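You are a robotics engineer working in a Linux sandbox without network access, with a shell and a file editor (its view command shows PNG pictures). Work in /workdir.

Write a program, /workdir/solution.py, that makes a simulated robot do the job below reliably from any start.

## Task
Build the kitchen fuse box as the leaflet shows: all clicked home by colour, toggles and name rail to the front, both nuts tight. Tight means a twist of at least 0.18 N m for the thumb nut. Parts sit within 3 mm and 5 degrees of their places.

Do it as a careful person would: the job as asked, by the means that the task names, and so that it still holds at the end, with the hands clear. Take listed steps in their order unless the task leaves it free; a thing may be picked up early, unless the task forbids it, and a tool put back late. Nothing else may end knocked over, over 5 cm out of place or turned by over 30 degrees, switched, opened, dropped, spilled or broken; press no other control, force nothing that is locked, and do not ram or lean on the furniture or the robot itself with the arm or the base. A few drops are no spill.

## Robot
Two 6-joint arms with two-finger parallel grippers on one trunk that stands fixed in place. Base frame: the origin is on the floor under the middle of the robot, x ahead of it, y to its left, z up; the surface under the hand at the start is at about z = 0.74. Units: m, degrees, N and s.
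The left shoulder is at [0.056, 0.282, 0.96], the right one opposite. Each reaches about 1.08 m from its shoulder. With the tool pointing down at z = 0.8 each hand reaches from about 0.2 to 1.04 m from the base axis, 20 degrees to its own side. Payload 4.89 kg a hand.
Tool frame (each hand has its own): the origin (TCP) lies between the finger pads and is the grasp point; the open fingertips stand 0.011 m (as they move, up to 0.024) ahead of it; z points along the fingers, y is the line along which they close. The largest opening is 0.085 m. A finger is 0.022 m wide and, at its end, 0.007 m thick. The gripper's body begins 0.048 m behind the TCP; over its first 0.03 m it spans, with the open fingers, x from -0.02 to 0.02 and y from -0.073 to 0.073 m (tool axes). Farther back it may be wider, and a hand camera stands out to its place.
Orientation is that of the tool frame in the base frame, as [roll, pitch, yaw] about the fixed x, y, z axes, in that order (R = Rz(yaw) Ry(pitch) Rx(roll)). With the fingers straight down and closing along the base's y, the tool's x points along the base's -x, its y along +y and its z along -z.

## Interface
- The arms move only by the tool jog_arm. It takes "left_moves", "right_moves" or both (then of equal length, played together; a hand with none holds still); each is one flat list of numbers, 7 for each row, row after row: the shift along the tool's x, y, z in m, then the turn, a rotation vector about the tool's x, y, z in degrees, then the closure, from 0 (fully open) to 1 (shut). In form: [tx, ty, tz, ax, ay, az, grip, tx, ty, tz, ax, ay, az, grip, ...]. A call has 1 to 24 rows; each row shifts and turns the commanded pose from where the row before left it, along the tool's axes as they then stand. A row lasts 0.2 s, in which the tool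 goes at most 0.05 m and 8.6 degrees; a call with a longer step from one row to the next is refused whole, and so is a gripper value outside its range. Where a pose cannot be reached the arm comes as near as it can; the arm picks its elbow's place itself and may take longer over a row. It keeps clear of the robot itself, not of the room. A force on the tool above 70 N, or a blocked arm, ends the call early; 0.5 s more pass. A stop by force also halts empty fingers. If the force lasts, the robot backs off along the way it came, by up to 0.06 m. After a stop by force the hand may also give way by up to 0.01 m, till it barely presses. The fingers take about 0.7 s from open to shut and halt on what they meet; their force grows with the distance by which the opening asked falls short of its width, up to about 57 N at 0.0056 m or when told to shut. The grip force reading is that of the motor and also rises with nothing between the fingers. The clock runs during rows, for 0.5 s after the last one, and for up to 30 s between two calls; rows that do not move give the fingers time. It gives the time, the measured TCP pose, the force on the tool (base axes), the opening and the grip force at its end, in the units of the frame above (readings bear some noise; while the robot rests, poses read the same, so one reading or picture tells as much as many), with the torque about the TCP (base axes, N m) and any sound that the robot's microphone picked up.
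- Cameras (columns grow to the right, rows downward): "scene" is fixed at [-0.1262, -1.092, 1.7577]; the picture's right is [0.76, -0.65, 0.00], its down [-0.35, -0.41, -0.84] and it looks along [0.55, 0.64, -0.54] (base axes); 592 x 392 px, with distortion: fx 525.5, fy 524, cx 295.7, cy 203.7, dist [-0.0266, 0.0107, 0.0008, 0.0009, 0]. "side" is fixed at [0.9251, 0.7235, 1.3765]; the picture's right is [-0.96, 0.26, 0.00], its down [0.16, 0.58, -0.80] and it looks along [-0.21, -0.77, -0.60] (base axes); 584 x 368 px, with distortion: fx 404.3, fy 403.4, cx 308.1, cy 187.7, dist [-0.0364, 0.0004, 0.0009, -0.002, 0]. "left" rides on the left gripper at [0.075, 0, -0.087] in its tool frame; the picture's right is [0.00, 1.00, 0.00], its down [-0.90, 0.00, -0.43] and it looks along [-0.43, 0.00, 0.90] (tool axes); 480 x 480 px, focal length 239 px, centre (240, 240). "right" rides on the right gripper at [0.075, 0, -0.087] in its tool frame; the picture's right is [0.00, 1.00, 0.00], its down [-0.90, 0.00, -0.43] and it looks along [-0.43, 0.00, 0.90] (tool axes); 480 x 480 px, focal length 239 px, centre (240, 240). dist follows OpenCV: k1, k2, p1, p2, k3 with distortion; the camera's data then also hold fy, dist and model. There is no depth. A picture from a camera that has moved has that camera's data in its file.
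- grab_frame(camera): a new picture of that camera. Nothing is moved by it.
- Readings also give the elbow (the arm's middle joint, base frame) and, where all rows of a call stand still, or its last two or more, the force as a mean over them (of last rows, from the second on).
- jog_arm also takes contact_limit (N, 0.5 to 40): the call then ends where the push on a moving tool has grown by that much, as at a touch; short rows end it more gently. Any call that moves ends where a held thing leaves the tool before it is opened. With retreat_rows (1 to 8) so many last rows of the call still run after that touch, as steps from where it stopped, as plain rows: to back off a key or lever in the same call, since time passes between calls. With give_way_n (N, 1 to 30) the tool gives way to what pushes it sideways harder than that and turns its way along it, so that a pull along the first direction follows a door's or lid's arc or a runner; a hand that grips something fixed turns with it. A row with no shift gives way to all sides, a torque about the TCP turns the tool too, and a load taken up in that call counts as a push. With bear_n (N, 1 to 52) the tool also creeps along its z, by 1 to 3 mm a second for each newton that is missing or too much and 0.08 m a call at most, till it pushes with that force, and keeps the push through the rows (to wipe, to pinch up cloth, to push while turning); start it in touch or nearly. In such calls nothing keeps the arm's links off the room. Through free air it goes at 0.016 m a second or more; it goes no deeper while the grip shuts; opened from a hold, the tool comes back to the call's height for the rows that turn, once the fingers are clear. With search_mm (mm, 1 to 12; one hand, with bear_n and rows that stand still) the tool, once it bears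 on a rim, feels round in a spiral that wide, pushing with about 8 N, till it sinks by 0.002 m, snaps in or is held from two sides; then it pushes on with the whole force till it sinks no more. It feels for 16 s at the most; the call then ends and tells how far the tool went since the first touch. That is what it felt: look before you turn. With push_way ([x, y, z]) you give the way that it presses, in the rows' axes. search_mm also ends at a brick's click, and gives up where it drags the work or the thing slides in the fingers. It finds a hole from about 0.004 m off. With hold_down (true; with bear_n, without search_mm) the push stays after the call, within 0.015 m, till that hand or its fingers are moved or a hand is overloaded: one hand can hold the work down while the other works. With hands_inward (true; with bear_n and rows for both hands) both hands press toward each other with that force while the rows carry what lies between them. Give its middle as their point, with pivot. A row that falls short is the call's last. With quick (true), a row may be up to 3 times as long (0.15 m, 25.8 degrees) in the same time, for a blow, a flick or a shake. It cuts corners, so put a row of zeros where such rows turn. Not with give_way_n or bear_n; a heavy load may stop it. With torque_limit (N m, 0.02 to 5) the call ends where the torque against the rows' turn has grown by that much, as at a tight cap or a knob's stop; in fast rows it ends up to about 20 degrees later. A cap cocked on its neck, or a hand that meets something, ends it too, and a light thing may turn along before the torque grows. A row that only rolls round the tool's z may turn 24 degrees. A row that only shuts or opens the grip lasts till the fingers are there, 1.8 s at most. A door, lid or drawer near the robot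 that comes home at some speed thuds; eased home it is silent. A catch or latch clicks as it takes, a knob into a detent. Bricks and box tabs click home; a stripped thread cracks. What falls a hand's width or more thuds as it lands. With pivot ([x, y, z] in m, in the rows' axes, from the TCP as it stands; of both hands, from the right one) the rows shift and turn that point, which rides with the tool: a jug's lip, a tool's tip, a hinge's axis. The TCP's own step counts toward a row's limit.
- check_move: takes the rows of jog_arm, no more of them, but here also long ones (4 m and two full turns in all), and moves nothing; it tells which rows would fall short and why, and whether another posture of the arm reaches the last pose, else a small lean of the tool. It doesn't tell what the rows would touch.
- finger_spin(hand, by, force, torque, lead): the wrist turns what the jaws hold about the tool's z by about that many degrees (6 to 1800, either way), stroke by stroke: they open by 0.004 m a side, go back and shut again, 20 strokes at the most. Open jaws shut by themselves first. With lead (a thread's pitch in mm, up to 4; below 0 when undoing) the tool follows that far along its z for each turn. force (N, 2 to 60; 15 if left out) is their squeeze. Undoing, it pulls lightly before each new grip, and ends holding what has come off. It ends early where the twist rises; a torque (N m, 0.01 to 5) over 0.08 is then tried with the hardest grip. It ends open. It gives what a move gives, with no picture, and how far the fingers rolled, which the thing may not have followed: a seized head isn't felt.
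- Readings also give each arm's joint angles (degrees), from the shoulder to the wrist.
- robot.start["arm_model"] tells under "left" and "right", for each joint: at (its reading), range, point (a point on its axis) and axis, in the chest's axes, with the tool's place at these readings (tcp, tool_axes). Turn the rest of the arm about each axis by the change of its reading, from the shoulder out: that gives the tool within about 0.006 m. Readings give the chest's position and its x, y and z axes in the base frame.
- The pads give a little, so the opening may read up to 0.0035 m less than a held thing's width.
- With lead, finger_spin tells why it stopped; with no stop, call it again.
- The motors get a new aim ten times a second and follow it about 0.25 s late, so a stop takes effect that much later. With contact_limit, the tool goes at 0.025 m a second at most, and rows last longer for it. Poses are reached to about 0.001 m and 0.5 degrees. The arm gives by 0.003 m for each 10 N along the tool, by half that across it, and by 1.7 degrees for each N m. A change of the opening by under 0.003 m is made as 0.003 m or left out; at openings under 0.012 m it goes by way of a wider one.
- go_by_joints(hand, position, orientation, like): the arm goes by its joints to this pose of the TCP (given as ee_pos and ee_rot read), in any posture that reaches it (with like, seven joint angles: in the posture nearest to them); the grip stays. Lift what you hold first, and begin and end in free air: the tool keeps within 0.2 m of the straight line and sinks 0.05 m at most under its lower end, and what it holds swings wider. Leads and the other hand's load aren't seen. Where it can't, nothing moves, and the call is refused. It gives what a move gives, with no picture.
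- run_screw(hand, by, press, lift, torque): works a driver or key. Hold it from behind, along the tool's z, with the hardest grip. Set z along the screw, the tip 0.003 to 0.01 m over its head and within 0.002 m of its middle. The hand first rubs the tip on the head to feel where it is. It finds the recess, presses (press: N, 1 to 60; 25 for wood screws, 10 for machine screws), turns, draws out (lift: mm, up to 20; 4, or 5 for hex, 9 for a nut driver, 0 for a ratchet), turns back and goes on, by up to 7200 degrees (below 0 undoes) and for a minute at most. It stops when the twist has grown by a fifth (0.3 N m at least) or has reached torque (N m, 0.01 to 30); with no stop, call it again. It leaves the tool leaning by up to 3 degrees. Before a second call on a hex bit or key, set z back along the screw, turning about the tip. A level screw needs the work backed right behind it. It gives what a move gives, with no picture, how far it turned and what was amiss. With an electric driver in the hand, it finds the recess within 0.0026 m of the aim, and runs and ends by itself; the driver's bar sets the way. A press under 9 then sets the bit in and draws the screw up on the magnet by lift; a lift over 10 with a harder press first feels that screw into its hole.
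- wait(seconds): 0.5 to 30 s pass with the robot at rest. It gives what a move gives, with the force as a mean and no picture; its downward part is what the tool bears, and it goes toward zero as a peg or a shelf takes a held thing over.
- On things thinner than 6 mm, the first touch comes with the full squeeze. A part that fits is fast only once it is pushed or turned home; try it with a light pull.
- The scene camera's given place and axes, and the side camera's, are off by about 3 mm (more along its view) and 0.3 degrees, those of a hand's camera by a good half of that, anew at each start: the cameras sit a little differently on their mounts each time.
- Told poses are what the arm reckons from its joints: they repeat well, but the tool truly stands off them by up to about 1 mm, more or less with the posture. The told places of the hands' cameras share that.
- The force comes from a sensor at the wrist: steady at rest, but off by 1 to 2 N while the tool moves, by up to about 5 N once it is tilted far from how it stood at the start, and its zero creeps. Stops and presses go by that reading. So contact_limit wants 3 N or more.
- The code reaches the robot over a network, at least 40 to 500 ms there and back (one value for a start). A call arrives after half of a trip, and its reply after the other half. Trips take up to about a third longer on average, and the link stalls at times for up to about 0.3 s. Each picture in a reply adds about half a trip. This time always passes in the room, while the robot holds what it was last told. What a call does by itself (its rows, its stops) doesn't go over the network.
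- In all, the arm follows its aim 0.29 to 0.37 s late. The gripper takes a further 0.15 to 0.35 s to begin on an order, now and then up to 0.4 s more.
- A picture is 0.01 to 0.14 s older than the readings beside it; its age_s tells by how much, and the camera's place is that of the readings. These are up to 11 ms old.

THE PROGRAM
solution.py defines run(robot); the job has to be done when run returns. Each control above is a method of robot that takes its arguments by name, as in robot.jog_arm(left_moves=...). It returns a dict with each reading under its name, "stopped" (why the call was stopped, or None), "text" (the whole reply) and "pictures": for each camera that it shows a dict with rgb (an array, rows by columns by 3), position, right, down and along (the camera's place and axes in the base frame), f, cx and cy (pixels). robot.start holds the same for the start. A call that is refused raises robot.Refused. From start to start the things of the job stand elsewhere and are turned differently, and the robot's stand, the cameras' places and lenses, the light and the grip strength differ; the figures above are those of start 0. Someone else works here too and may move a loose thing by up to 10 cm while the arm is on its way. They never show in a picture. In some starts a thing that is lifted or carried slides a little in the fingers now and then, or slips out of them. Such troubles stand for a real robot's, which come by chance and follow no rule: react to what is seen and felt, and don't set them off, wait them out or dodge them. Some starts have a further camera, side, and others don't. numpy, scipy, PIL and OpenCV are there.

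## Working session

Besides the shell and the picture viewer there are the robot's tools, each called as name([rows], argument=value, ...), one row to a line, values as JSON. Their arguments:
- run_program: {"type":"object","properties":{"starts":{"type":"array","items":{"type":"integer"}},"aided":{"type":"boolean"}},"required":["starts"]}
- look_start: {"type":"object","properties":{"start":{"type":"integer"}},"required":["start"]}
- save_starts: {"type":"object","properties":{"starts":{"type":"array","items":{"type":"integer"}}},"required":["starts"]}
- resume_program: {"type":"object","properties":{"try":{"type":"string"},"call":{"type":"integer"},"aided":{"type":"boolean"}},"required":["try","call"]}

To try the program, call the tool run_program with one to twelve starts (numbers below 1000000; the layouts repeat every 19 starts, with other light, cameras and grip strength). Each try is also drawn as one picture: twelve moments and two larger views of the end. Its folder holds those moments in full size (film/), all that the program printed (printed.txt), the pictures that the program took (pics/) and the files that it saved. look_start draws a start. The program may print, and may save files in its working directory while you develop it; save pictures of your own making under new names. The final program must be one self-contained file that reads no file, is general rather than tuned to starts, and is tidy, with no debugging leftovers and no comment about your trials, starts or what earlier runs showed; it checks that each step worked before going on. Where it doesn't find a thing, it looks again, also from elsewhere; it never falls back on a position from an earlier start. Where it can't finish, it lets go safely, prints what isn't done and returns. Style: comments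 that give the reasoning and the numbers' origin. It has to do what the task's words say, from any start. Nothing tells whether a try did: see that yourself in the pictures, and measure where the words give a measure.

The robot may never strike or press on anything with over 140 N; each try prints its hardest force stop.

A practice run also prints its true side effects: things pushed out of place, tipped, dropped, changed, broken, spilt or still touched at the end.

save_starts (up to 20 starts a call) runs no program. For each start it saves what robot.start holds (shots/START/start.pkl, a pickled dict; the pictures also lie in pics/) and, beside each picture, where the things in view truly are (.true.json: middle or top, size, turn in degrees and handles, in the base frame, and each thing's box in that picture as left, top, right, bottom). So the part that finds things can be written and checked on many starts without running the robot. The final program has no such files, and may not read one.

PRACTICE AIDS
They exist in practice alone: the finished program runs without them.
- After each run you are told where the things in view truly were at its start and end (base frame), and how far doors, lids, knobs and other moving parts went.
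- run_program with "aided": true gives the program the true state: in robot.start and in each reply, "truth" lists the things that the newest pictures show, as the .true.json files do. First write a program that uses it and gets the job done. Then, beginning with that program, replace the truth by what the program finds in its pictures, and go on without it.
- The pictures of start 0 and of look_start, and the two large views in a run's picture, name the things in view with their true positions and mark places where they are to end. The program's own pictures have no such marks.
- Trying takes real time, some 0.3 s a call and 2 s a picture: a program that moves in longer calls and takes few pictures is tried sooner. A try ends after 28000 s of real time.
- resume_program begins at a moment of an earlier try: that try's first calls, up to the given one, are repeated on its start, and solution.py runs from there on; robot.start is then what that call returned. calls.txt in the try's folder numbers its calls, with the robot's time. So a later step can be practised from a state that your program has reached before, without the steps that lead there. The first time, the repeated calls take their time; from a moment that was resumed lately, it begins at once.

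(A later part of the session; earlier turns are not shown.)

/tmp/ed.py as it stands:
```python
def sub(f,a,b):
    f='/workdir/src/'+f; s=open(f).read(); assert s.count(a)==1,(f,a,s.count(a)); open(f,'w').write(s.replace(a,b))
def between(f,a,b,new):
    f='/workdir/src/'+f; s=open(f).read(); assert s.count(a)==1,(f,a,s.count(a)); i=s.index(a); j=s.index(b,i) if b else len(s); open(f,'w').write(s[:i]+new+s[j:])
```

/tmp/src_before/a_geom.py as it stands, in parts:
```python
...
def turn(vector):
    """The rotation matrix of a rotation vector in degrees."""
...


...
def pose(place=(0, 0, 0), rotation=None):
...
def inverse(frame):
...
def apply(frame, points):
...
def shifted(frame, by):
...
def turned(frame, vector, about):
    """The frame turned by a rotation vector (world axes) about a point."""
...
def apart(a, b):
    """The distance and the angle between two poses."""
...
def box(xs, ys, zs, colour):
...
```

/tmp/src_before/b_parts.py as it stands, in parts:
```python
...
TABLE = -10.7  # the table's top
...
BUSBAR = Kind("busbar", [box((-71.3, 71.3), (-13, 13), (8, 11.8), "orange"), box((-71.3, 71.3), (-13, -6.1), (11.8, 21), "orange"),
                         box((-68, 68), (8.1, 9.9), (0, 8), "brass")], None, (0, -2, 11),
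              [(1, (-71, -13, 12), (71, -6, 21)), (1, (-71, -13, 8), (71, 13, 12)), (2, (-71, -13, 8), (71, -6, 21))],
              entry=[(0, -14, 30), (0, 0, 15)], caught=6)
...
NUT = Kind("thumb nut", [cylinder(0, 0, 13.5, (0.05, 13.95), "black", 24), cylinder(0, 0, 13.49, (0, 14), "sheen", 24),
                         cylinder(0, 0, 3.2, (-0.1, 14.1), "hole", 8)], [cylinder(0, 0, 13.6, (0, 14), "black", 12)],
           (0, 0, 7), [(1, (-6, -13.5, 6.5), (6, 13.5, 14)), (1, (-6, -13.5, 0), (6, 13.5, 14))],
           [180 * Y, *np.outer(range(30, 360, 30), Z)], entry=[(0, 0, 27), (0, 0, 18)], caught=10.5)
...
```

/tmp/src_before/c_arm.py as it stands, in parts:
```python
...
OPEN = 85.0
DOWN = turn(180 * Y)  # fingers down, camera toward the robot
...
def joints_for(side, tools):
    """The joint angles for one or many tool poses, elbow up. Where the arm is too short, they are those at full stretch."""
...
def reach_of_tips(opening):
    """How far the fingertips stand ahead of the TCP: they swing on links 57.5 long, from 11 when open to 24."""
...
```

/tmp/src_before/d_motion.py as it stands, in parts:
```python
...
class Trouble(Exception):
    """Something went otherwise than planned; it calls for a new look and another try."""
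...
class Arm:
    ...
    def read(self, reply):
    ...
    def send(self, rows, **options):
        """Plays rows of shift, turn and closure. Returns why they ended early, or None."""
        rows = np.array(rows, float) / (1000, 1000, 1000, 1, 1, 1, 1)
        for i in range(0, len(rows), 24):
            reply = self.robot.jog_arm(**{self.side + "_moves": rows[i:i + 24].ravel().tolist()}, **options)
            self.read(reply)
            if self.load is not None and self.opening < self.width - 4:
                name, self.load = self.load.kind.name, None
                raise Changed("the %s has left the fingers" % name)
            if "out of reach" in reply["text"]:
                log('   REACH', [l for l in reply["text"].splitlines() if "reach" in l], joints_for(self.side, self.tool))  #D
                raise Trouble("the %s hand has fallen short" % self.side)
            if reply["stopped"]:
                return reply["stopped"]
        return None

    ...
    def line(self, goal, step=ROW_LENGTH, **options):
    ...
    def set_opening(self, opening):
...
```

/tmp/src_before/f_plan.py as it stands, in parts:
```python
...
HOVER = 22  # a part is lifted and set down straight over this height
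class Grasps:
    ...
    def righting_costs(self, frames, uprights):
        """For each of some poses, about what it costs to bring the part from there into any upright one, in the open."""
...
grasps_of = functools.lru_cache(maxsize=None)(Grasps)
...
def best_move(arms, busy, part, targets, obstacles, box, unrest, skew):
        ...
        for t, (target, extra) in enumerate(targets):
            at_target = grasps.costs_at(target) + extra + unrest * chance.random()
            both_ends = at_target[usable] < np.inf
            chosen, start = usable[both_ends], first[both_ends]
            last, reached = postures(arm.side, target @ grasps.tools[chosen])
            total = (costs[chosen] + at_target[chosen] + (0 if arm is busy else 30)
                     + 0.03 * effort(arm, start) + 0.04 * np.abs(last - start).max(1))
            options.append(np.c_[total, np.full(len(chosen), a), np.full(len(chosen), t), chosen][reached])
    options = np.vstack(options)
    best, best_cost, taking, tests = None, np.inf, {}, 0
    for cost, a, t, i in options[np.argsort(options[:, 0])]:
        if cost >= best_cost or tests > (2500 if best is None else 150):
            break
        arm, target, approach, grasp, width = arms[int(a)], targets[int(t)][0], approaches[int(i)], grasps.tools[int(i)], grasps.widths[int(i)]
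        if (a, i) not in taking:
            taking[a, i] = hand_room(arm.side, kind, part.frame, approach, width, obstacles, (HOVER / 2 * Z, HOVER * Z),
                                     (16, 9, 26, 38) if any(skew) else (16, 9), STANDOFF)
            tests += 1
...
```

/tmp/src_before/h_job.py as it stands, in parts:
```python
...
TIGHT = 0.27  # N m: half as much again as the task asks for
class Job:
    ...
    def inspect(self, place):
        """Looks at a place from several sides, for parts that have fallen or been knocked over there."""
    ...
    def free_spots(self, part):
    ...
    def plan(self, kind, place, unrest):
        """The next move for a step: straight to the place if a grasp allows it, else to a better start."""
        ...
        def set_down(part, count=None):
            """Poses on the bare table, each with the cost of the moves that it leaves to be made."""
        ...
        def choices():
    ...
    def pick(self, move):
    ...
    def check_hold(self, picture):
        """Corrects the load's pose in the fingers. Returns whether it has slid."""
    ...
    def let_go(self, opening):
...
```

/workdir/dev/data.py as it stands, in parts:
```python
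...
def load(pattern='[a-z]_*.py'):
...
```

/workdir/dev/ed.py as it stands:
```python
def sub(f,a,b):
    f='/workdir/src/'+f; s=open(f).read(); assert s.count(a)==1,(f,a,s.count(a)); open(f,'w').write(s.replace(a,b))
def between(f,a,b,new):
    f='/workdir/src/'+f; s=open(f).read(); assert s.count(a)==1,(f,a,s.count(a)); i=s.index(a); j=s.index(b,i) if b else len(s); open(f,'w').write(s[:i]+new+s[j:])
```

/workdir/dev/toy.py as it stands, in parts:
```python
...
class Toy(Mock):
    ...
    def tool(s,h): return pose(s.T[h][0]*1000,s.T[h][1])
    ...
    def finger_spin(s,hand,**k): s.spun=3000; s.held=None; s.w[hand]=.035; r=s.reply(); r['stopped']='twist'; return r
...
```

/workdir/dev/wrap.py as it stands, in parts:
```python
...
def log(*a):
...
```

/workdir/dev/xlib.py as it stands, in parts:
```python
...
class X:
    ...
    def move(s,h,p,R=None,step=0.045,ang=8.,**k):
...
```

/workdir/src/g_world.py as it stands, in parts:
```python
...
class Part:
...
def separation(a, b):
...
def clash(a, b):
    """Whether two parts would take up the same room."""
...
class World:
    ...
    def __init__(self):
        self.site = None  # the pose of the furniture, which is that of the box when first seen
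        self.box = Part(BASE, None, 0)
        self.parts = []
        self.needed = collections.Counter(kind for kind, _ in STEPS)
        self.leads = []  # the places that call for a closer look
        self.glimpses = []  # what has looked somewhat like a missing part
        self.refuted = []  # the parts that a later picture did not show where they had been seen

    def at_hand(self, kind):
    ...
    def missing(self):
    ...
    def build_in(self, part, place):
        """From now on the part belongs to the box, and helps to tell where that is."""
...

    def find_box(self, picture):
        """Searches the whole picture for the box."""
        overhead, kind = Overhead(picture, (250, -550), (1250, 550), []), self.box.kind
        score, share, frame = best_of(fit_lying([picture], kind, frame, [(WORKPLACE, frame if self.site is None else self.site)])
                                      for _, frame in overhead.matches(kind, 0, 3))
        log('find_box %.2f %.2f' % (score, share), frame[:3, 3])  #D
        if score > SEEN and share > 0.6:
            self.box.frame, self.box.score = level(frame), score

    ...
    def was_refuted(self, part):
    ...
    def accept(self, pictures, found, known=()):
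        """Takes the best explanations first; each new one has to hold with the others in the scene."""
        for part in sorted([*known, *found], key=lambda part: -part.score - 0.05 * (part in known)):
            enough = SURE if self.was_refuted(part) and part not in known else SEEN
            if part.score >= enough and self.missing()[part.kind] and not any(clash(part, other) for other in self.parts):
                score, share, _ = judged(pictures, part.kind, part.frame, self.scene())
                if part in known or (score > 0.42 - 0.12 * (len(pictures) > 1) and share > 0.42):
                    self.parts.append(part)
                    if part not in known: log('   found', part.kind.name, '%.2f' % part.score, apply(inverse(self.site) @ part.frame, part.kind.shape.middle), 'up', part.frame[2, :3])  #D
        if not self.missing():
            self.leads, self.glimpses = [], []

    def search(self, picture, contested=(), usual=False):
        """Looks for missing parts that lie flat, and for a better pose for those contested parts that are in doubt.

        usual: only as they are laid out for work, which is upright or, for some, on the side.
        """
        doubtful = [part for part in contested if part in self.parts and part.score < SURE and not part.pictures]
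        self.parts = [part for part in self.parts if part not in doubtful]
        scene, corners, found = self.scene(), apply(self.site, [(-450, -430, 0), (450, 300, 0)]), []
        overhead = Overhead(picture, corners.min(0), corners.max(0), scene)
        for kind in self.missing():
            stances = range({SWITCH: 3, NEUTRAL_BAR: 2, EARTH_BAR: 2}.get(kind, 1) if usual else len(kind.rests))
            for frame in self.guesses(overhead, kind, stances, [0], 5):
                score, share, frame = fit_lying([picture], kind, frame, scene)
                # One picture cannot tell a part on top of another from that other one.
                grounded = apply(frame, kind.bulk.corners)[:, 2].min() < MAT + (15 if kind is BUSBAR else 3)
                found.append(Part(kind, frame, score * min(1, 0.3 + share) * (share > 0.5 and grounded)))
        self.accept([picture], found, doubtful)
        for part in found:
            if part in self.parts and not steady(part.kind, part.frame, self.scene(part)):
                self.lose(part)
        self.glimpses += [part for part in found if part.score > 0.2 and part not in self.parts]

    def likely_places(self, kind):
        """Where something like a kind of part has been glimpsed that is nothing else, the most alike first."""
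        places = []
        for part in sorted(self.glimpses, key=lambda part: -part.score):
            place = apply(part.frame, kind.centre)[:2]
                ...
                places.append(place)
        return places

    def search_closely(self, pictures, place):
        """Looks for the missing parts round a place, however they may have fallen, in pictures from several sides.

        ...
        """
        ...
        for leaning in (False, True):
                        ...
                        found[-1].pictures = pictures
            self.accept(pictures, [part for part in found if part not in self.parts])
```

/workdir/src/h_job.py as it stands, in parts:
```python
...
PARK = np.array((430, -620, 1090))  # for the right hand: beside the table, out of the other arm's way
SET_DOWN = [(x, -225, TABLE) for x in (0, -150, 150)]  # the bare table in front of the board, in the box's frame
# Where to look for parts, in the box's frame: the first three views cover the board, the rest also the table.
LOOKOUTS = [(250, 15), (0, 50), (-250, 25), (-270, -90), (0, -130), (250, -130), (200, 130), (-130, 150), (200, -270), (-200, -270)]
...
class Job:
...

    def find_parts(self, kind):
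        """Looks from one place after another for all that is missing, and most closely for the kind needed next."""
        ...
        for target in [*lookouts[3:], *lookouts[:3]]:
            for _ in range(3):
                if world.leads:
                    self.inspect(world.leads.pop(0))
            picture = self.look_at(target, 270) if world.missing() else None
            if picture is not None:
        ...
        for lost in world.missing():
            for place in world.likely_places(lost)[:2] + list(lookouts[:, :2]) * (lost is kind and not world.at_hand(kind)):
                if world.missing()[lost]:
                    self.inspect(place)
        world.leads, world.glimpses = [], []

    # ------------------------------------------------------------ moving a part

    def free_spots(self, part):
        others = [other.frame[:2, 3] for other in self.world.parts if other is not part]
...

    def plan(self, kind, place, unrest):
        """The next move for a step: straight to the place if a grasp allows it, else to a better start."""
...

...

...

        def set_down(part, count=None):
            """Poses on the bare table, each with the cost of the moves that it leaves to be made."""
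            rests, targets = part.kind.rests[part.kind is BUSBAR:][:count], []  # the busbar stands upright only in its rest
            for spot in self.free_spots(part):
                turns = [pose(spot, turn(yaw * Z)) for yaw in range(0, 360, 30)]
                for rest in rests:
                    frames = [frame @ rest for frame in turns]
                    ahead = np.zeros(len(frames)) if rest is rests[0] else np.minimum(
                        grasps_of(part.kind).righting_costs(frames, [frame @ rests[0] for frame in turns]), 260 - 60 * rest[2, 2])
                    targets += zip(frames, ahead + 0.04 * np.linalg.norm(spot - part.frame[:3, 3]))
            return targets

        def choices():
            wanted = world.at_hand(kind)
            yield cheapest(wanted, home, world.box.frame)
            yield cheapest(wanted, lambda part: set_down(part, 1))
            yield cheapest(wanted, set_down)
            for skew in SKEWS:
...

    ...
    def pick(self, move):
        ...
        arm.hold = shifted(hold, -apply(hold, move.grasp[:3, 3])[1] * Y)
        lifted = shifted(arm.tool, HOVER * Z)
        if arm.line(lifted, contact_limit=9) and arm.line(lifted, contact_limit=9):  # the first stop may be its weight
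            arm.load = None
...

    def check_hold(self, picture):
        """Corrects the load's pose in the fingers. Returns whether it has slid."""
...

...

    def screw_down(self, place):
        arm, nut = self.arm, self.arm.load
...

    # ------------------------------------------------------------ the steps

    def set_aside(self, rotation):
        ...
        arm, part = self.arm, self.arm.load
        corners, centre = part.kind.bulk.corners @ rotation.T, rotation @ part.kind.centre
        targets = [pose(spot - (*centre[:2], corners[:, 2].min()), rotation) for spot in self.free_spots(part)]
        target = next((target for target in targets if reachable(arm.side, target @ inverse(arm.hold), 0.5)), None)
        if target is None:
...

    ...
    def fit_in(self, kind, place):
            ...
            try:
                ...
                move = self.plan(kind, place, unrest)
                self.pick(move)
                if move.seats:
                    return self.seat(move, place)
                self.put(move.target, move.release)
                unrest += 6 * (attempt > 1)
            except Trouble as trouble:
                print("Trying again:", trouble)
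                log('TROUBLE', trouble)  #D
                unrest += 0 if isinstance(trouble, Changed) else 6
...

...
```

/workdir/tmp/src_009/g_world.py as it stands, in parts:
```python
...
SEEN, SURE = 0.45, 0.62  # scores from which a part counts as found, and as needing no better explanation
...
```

View /workdir/tmp/v.png

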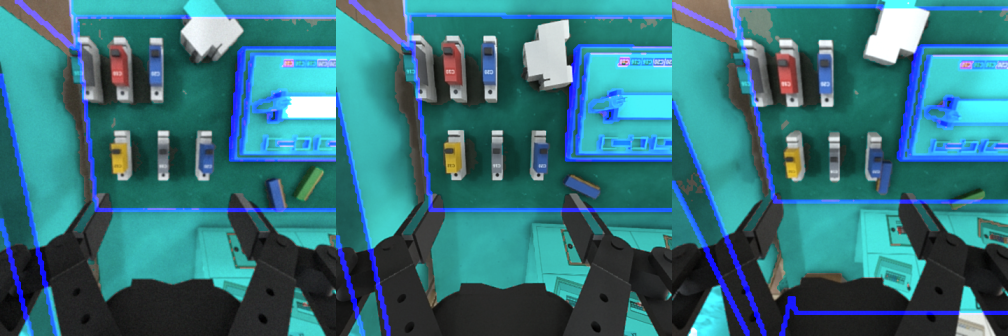

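```bash
cd /workdir/dev; python - <<'E'
from ed import *
sub('g_world.py','corners.max(0), scene)','corners.max(0), [] if usual else scene)')
sub('g_world.py','''            enough = SURE if self.was_refuted(part) and part not in known else SEEN
''','''            # Several pictures give a wrong pose of a boxy part up to 0.5.
            enough = SURE if self.was_refuted(part) and part not in known else SEEN + 0.1 * (len(pictures) > 1)
''')
sub('g_world.py','''            self.accept(pictures, [part for part in found if part not in self.parts])
''','''            self.accept(pictures, [part for part in found if part not in self.parts])
        self.inspected.append(place)
        for kind in self.missing():  # what looks promising gets a look of its own
            for lead in self.likely_places(kind, [part for part in found if part.score > 0.33])[:1]:
                self.leads.append(lead)
''')
between('g_world.py','    def likely_places(','    def search_closely(','''    def likely_places(self, kind, glimpses):
        """Where something like a kind of part has been glimpsed that is nothing else, the most alike first."""
        places = []
        for part in sorted(glimpses, key=lambda part: -part.score):
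            place = apply(part.frame, kind.centre)[:2]
            new = all(np.linalg.norm(place - other) > 55 for other in places + self.inspected + self.leads)
            if part.kind is kind and new and not any(clash(part, other) for other in self.parts):
                places.append(place)
        return places

''')
sub('g_world.py','''        self.glimpses = []  # what''','''        self.inspected = []  # and those that have had one in the present search
        self.glimpses = []  # what''')
sub('g_world.py','''            self.leads, self.glimpses = [], []
''','''            self.leads = []
''')
sub('h_job.py','''            for place in world.likely_places(lost)[:2] + list(lookouts[:, :2]) * (lost is kind and not world.at_hand(kind)):
                if world.missing()[lost]:
                    self.inspect(place)
        world.leads, world.glimpses = [], []
''','''            everywhere = list(lookouts[:, :2]) * (lost is kind and not world.at_hand(kind))
            for place in world.likely_places(lost, world.glimpses)[:2] + everywhere:
                if world.missing()[lost]:
                    self.inspect(place)
                    self.follow_leads()
        world.leads, world.inspected, world.glimpses = [], [], []
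''')
sub('h_job.py','''            for _ in range(3):
                if world.leads:
                    self.inspect(world.leads.pop(0))
''','''            self.follow_leads()
''')
sub('h_job.py','''    def find_parts(self, kind):''','''    def follow_leads(self):
        for _ in range(4):
            if self.world.leads:
                self.inspect(self.world.leads.pop(0))

    def find_parts(self, kind):''')
# set-down spots
sub('h_job.py','''SET_DOWN = [(x, -225, TABLE) for x in (0, -150, 150)]  # the bare table in front of the board, in the box's frame
''','')
between('h_job.py','    def free_spots(','    def plan(','')
sub('g_world.py','''    def find_box(self, picture):''','''    def free_places(self, part, rotation):
        """The poses on the bare table in front of the board in which a part, turned that way, is well clear of all else."""
        kind = part.kind
        corners = (kind.bulk.corners - kind.centre) @ rotation.T @ self.site[:3, :3]
        y, z = min(-225, -155 - corners[:, 1].max()), TABLE - corners[:, 2].min()
        for x in (0, -150, 150, -270, 270):
            there = Part(kind, pose(apply(self.site, (x, y, z)) - rotation @ kind.centre, rotation), 0)
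            near = [other for other in self.parts if other is not part and apart(there.frame, other.frame)[0] < 380]
            if y + corners[:, 1].min() > -375 and all(min(separation(there, other), separation(other, there)) > 45 for other in near):
                yield there.frame

    def find_box(self, picture):''')
between('h_job.py','        def set_down(part, count=None):','        def choices():','''        def set_down(part, count=None):
            """Poses on the bare table, each with the cost of the moves that it leaves to be made."""
            rests, targets = part.kind.rests[part.kind is BUSBAR:][:count], []  # the busbar stands upright only in its rest
            middles = [pose(apply(world.site, (0, -225, TABLE)), turn(yaw * Z)) @ rests[0] for yaw in range(0, 360, 30)]
            for rest in rests:
                frames = [frame for yaw in range(0, 360, 30) for frame in world.free_places(part, turn(yaw * Z) @ rest[:3, :3])]
                if frames:
                    places = np.array([apply(frame, part.kind.centre) for frame in frames])
                    # The part that is needed stays far from the table's edges; others make room for it.
                    costs = 0.04 * np.linalg.norm(places - part.frame[:3, 3], axis=1)
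                    costs += np.abs(apply(inverse(world.site), places)[:, 0]) * (0.04 if part.kind is kind else -0.08)
                    if rest is not rests[0] and part.kind is kind:
                        costs += np.minimum(grasps_of(kind).righting_costs(frames, middles), 260 - 60 * rest[2, 2])
                    targets += zip(frames, costs)
            return targets

''')
sub('h_job.py','''        corners, centre = part.kind.bulk.corners @ rotation.T, rotation @ part.kind.centre
        targets = [pose(spot - (*centre[:2], corners[:, 2].min()), rotation) for spot in self.free_spots(part)]
''','''        targets = self.world.free_places(part, rotation)
''')
sub('f_plan.py','''    options = np.vstack(options)
''','''    options = np.vstack(options or [np.empty((0, 4))])
''')
sub('d_motion.py','''                raise Trouble("the %s hand has fallen short" % self.side)
''','''                raise Trouble("the %s hand has fallen short" % self.side)
            if "blocked" in (reply["stopped"] or ""):
                raise Trouble("the %s arm has met something" % self.side)
''')
# lifting, nut
between('h_job.py','''        lifted = shifted(arm.tool, HOVER * Z)
''','    def check_hold(','''
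    def lift(self):
        """Returns whether the load has come free. The first stop may be its weight."""
        arm = self.arm
        lifted = shifted(arm.tool, HOVER * Z)
        if arm.line(lifted, contact_limit=9) and arm.line(lifted, contact_limit=9):
            self.let_go(min(OPEN, arm.width + 6))
            return False
        return True

''')
sub('h_job.py','''                self.pick(move)
                if move.seats:
''','''                self.pick(move)
                if not self.lift():
                    # Fast in its place already, it has clicked home unheard in an earlier try.
                    if move.seats and kind is not NUT and np.less(apart(move.part.frame, move.target), (3, 4)).all():
                        return world.build_in(move.part, place)
                    raise Trouble("the %s cannot be lifted" % move.part.kind.name)
                if move.seats:
''')
between('h_job.py','    def screw_down(','    # ------------------------------------------------------------ the steps','''    def stroke(self):
        """Takes a new grip on the nut with the wrist wound back, and turns it as far as the wrist goes.

        The fingers rise by the thread's advance in between, so that they stay at one height. Returns the angle.
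        """
        arm = self.arm
        sense = 1 if arm.side == "left" else -1  # how the last joint counts a turn about the tool's z

        def wrist():
            return sense * joints_for(arm.side, arm.tool)[5]

        back, loose = -166 - wrist(), 1 - 35 / OPEN
        count = int(abs(back) / 23.9) + 1
        arm.closure = 1
        arm.send([[0, 0, 0, 0, 0, 0, loose], [0, 0, -0.92, 0, 0, 0, loose], *[[0, 0, 0, 0, 0, back / count, loose]] * count,
                  [0, 0, 0, 0, 0, 0, loose], [0, 0, 0, 0, 0, 0, 1], [0, 0, 0.92, 0, 0, 0, 1]])
        log('   regrip', arm.opening, arm.force, arm.torque, wrist())  #D
        if not 23 < arm.opening < 30:
            raise Trouble("the nut is not on its stud")
        before = wrist()
        arm.send([[0, 0, 0, 0, 0, 23.7, 1]] * 14, torque_limit=0.09)
        log('   stroke', wrist() - before, arm.force, arm.torque, arm.heard)  #D
        return wrist() - before

    def screw_down(self, place):
        """Runs the nut down its stud and tightens it.

        The thread of 1 mm pitch takes six turns. Long strokes make the most of them; the robot's own finger_spin,
        which is slower but feels the twist, makes the rest. The fingertips stay 7.5 mm over the cover, which is
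        above the breakers' noses and leaves them half of the nut's height at the end.
        """
        arm, world = self.arm, self.world
        axis, arm.load = apply(arm.load.frame, NUT.centre), None
        station = (*axis[:2], (world.box.frame @ place)[2, 3] + 7.5 + reach_of_tips(27))
        turned_by = 0
        for _ in range(5):
            arm.set_opening(35)
            arm.line(pose(station, turned(arm.tool, np.degrees(np.cross(arm.tool[:3, 2], -Z)), axis)[:3, :3]))
            angle = 332
            while turned_by < 1900 and angle > 300:
                angle = self.stroke()
                turned_by += angle
            reply = self.robot.finger_spin(hand=arm.side, by=540, force=30, torque=TIGHT, lead=1)
            arm.read(reply)
            arm.closure = 1 - arm.opening / OPEN
            if "torque asked for" in (reply["stopped"] or ""):
                return
            turned_by += 540
        raise Trouble("the nut does not get tight")

''')
E
grep -n "SPIN" ../runs/011_start*/log.txt | head -3 | cut -c1-700; grep -h "stroke\|regrip" ../runs/011_start78/log.txt | head -8 | cut -c1-220; python - <<'E'
from data import *
g=load('[a-c]_*.py'); globals().update(g)
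for side,y in(('left',200),('right',-200)):
    t=pose((700,y,850),DOWN); print(side,joints_for(side,t@pose(rotation=turn(Z)))[5]-joints_for(side,t)[5])
E
```

```text
../runs/011_start85/log.txt:70: 218.6 c67   SPIN {'hand': 'right', 'by': 900, 'force': 30, 'torque': 0.27, 'lead': 1.0} 0, -0.2, 0.3] | right_mean force: [0.09, -0.14, 0.35] | right_moment: [0.02, 0.01, -0.01] | right_opening: 0.0405 | right_grip_force: 0.2 | right_joint angles: [6.2, 52.1, 0.0, 54.5, 107.2, 90.2, 79.9] | right_elbow: [0.392, -0.377, 1.221] | chest position: [0.0, 0.0, 0.9601] | chest axes: [[1.0, 0.0, 0.0], [0.0, 1.0, 0.0], [0.0, 0.0, 1.0]] | fingers rolled: 793.0 | strokes: 6 | stopped: the twist at the wrist rose to the torque asked for
  92.0 c50    regrip 26.9 [ 2.  -2.   2.3] [-0.06  0.01  0.02] [ 0.33 -0.77 24.19]
  96.7 c51    stroke 331.69 None [ 0.4 -0.5  0. ] [-0.03 -0.03  0.04] [ 0.33 -0.77 23.39] 
 102.3 c53    regrip 26.9 [-2.1 -3.   3.2] [-0.09  0.04  0.02] [ 0.03 -0.97 23.19]
 106.6 c54    stroke 663.41 None [-2.3 -3.7  0. ] [ 0.02 -0.03  0.04] [ 0.23 -0.87 22.19] 
 112.9 c56    regrip 26.9 [-2.5 -3.1  2.5] [-0.07 -0.03  0.01] [ 0.43 -0.87 22.49]
 117.6 c57    stroke 995.28 None [-0.2 -0.8  0.5] [ 0.03 -0.05  0.03] [ 0.43 -0.57 21.69] 
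 123.4 c59    regrip 26.9 [-2.2 -3.6  3. ] [ 0.    0.01 -0.01] [ 0.43 -0.67 21.39]
 127.7 c60    stroke 1327.02 None [ 0.  -0.2  0.3] [-0.02 -0.01  0.03] [ 0.23 -0.87 20.49] 
left -1.0
right 1.0000000000000018
```

```bash
cd /workdir; wc -l src/*; ls dev
```

```text
   135 src/a_geom.py
   165 src/b_parts.py
   149 src/c_arm.py
   278 src/d_motion.py
   475 src/e_vision.py
   186 src/f_plan.py
   225 src/g_world.py
   459 src/h_job.py
  2072 total
b.sh
box.json
cams.pkl
data.py
dimfit.py
dims.json
e1.py
e2.py
e3.py
e4.py
e5.py
e6.py
e7.py
ed.py
fit1.py
fitdim.py
kin0.py
lg.sh
log0.py
m.py
mock.py
mont.py
mount.npy
moved.py
ov.py
p1.py
p2.py
p3.py
p4.py
p5.py
pp.sh
q1.py
q2.py
q3.py
r1.py
rect.py
s1.py
t1.py
toy.py
v1.py
v10.py
v11.py
v12.py
v13.py
v2.py
v3.py
v4.py
v5.py
v6.py
v7.py
v8.py
v9.py
w1.py
w2.py
w3.py
w4.py
wrap.py
xlib.py
```

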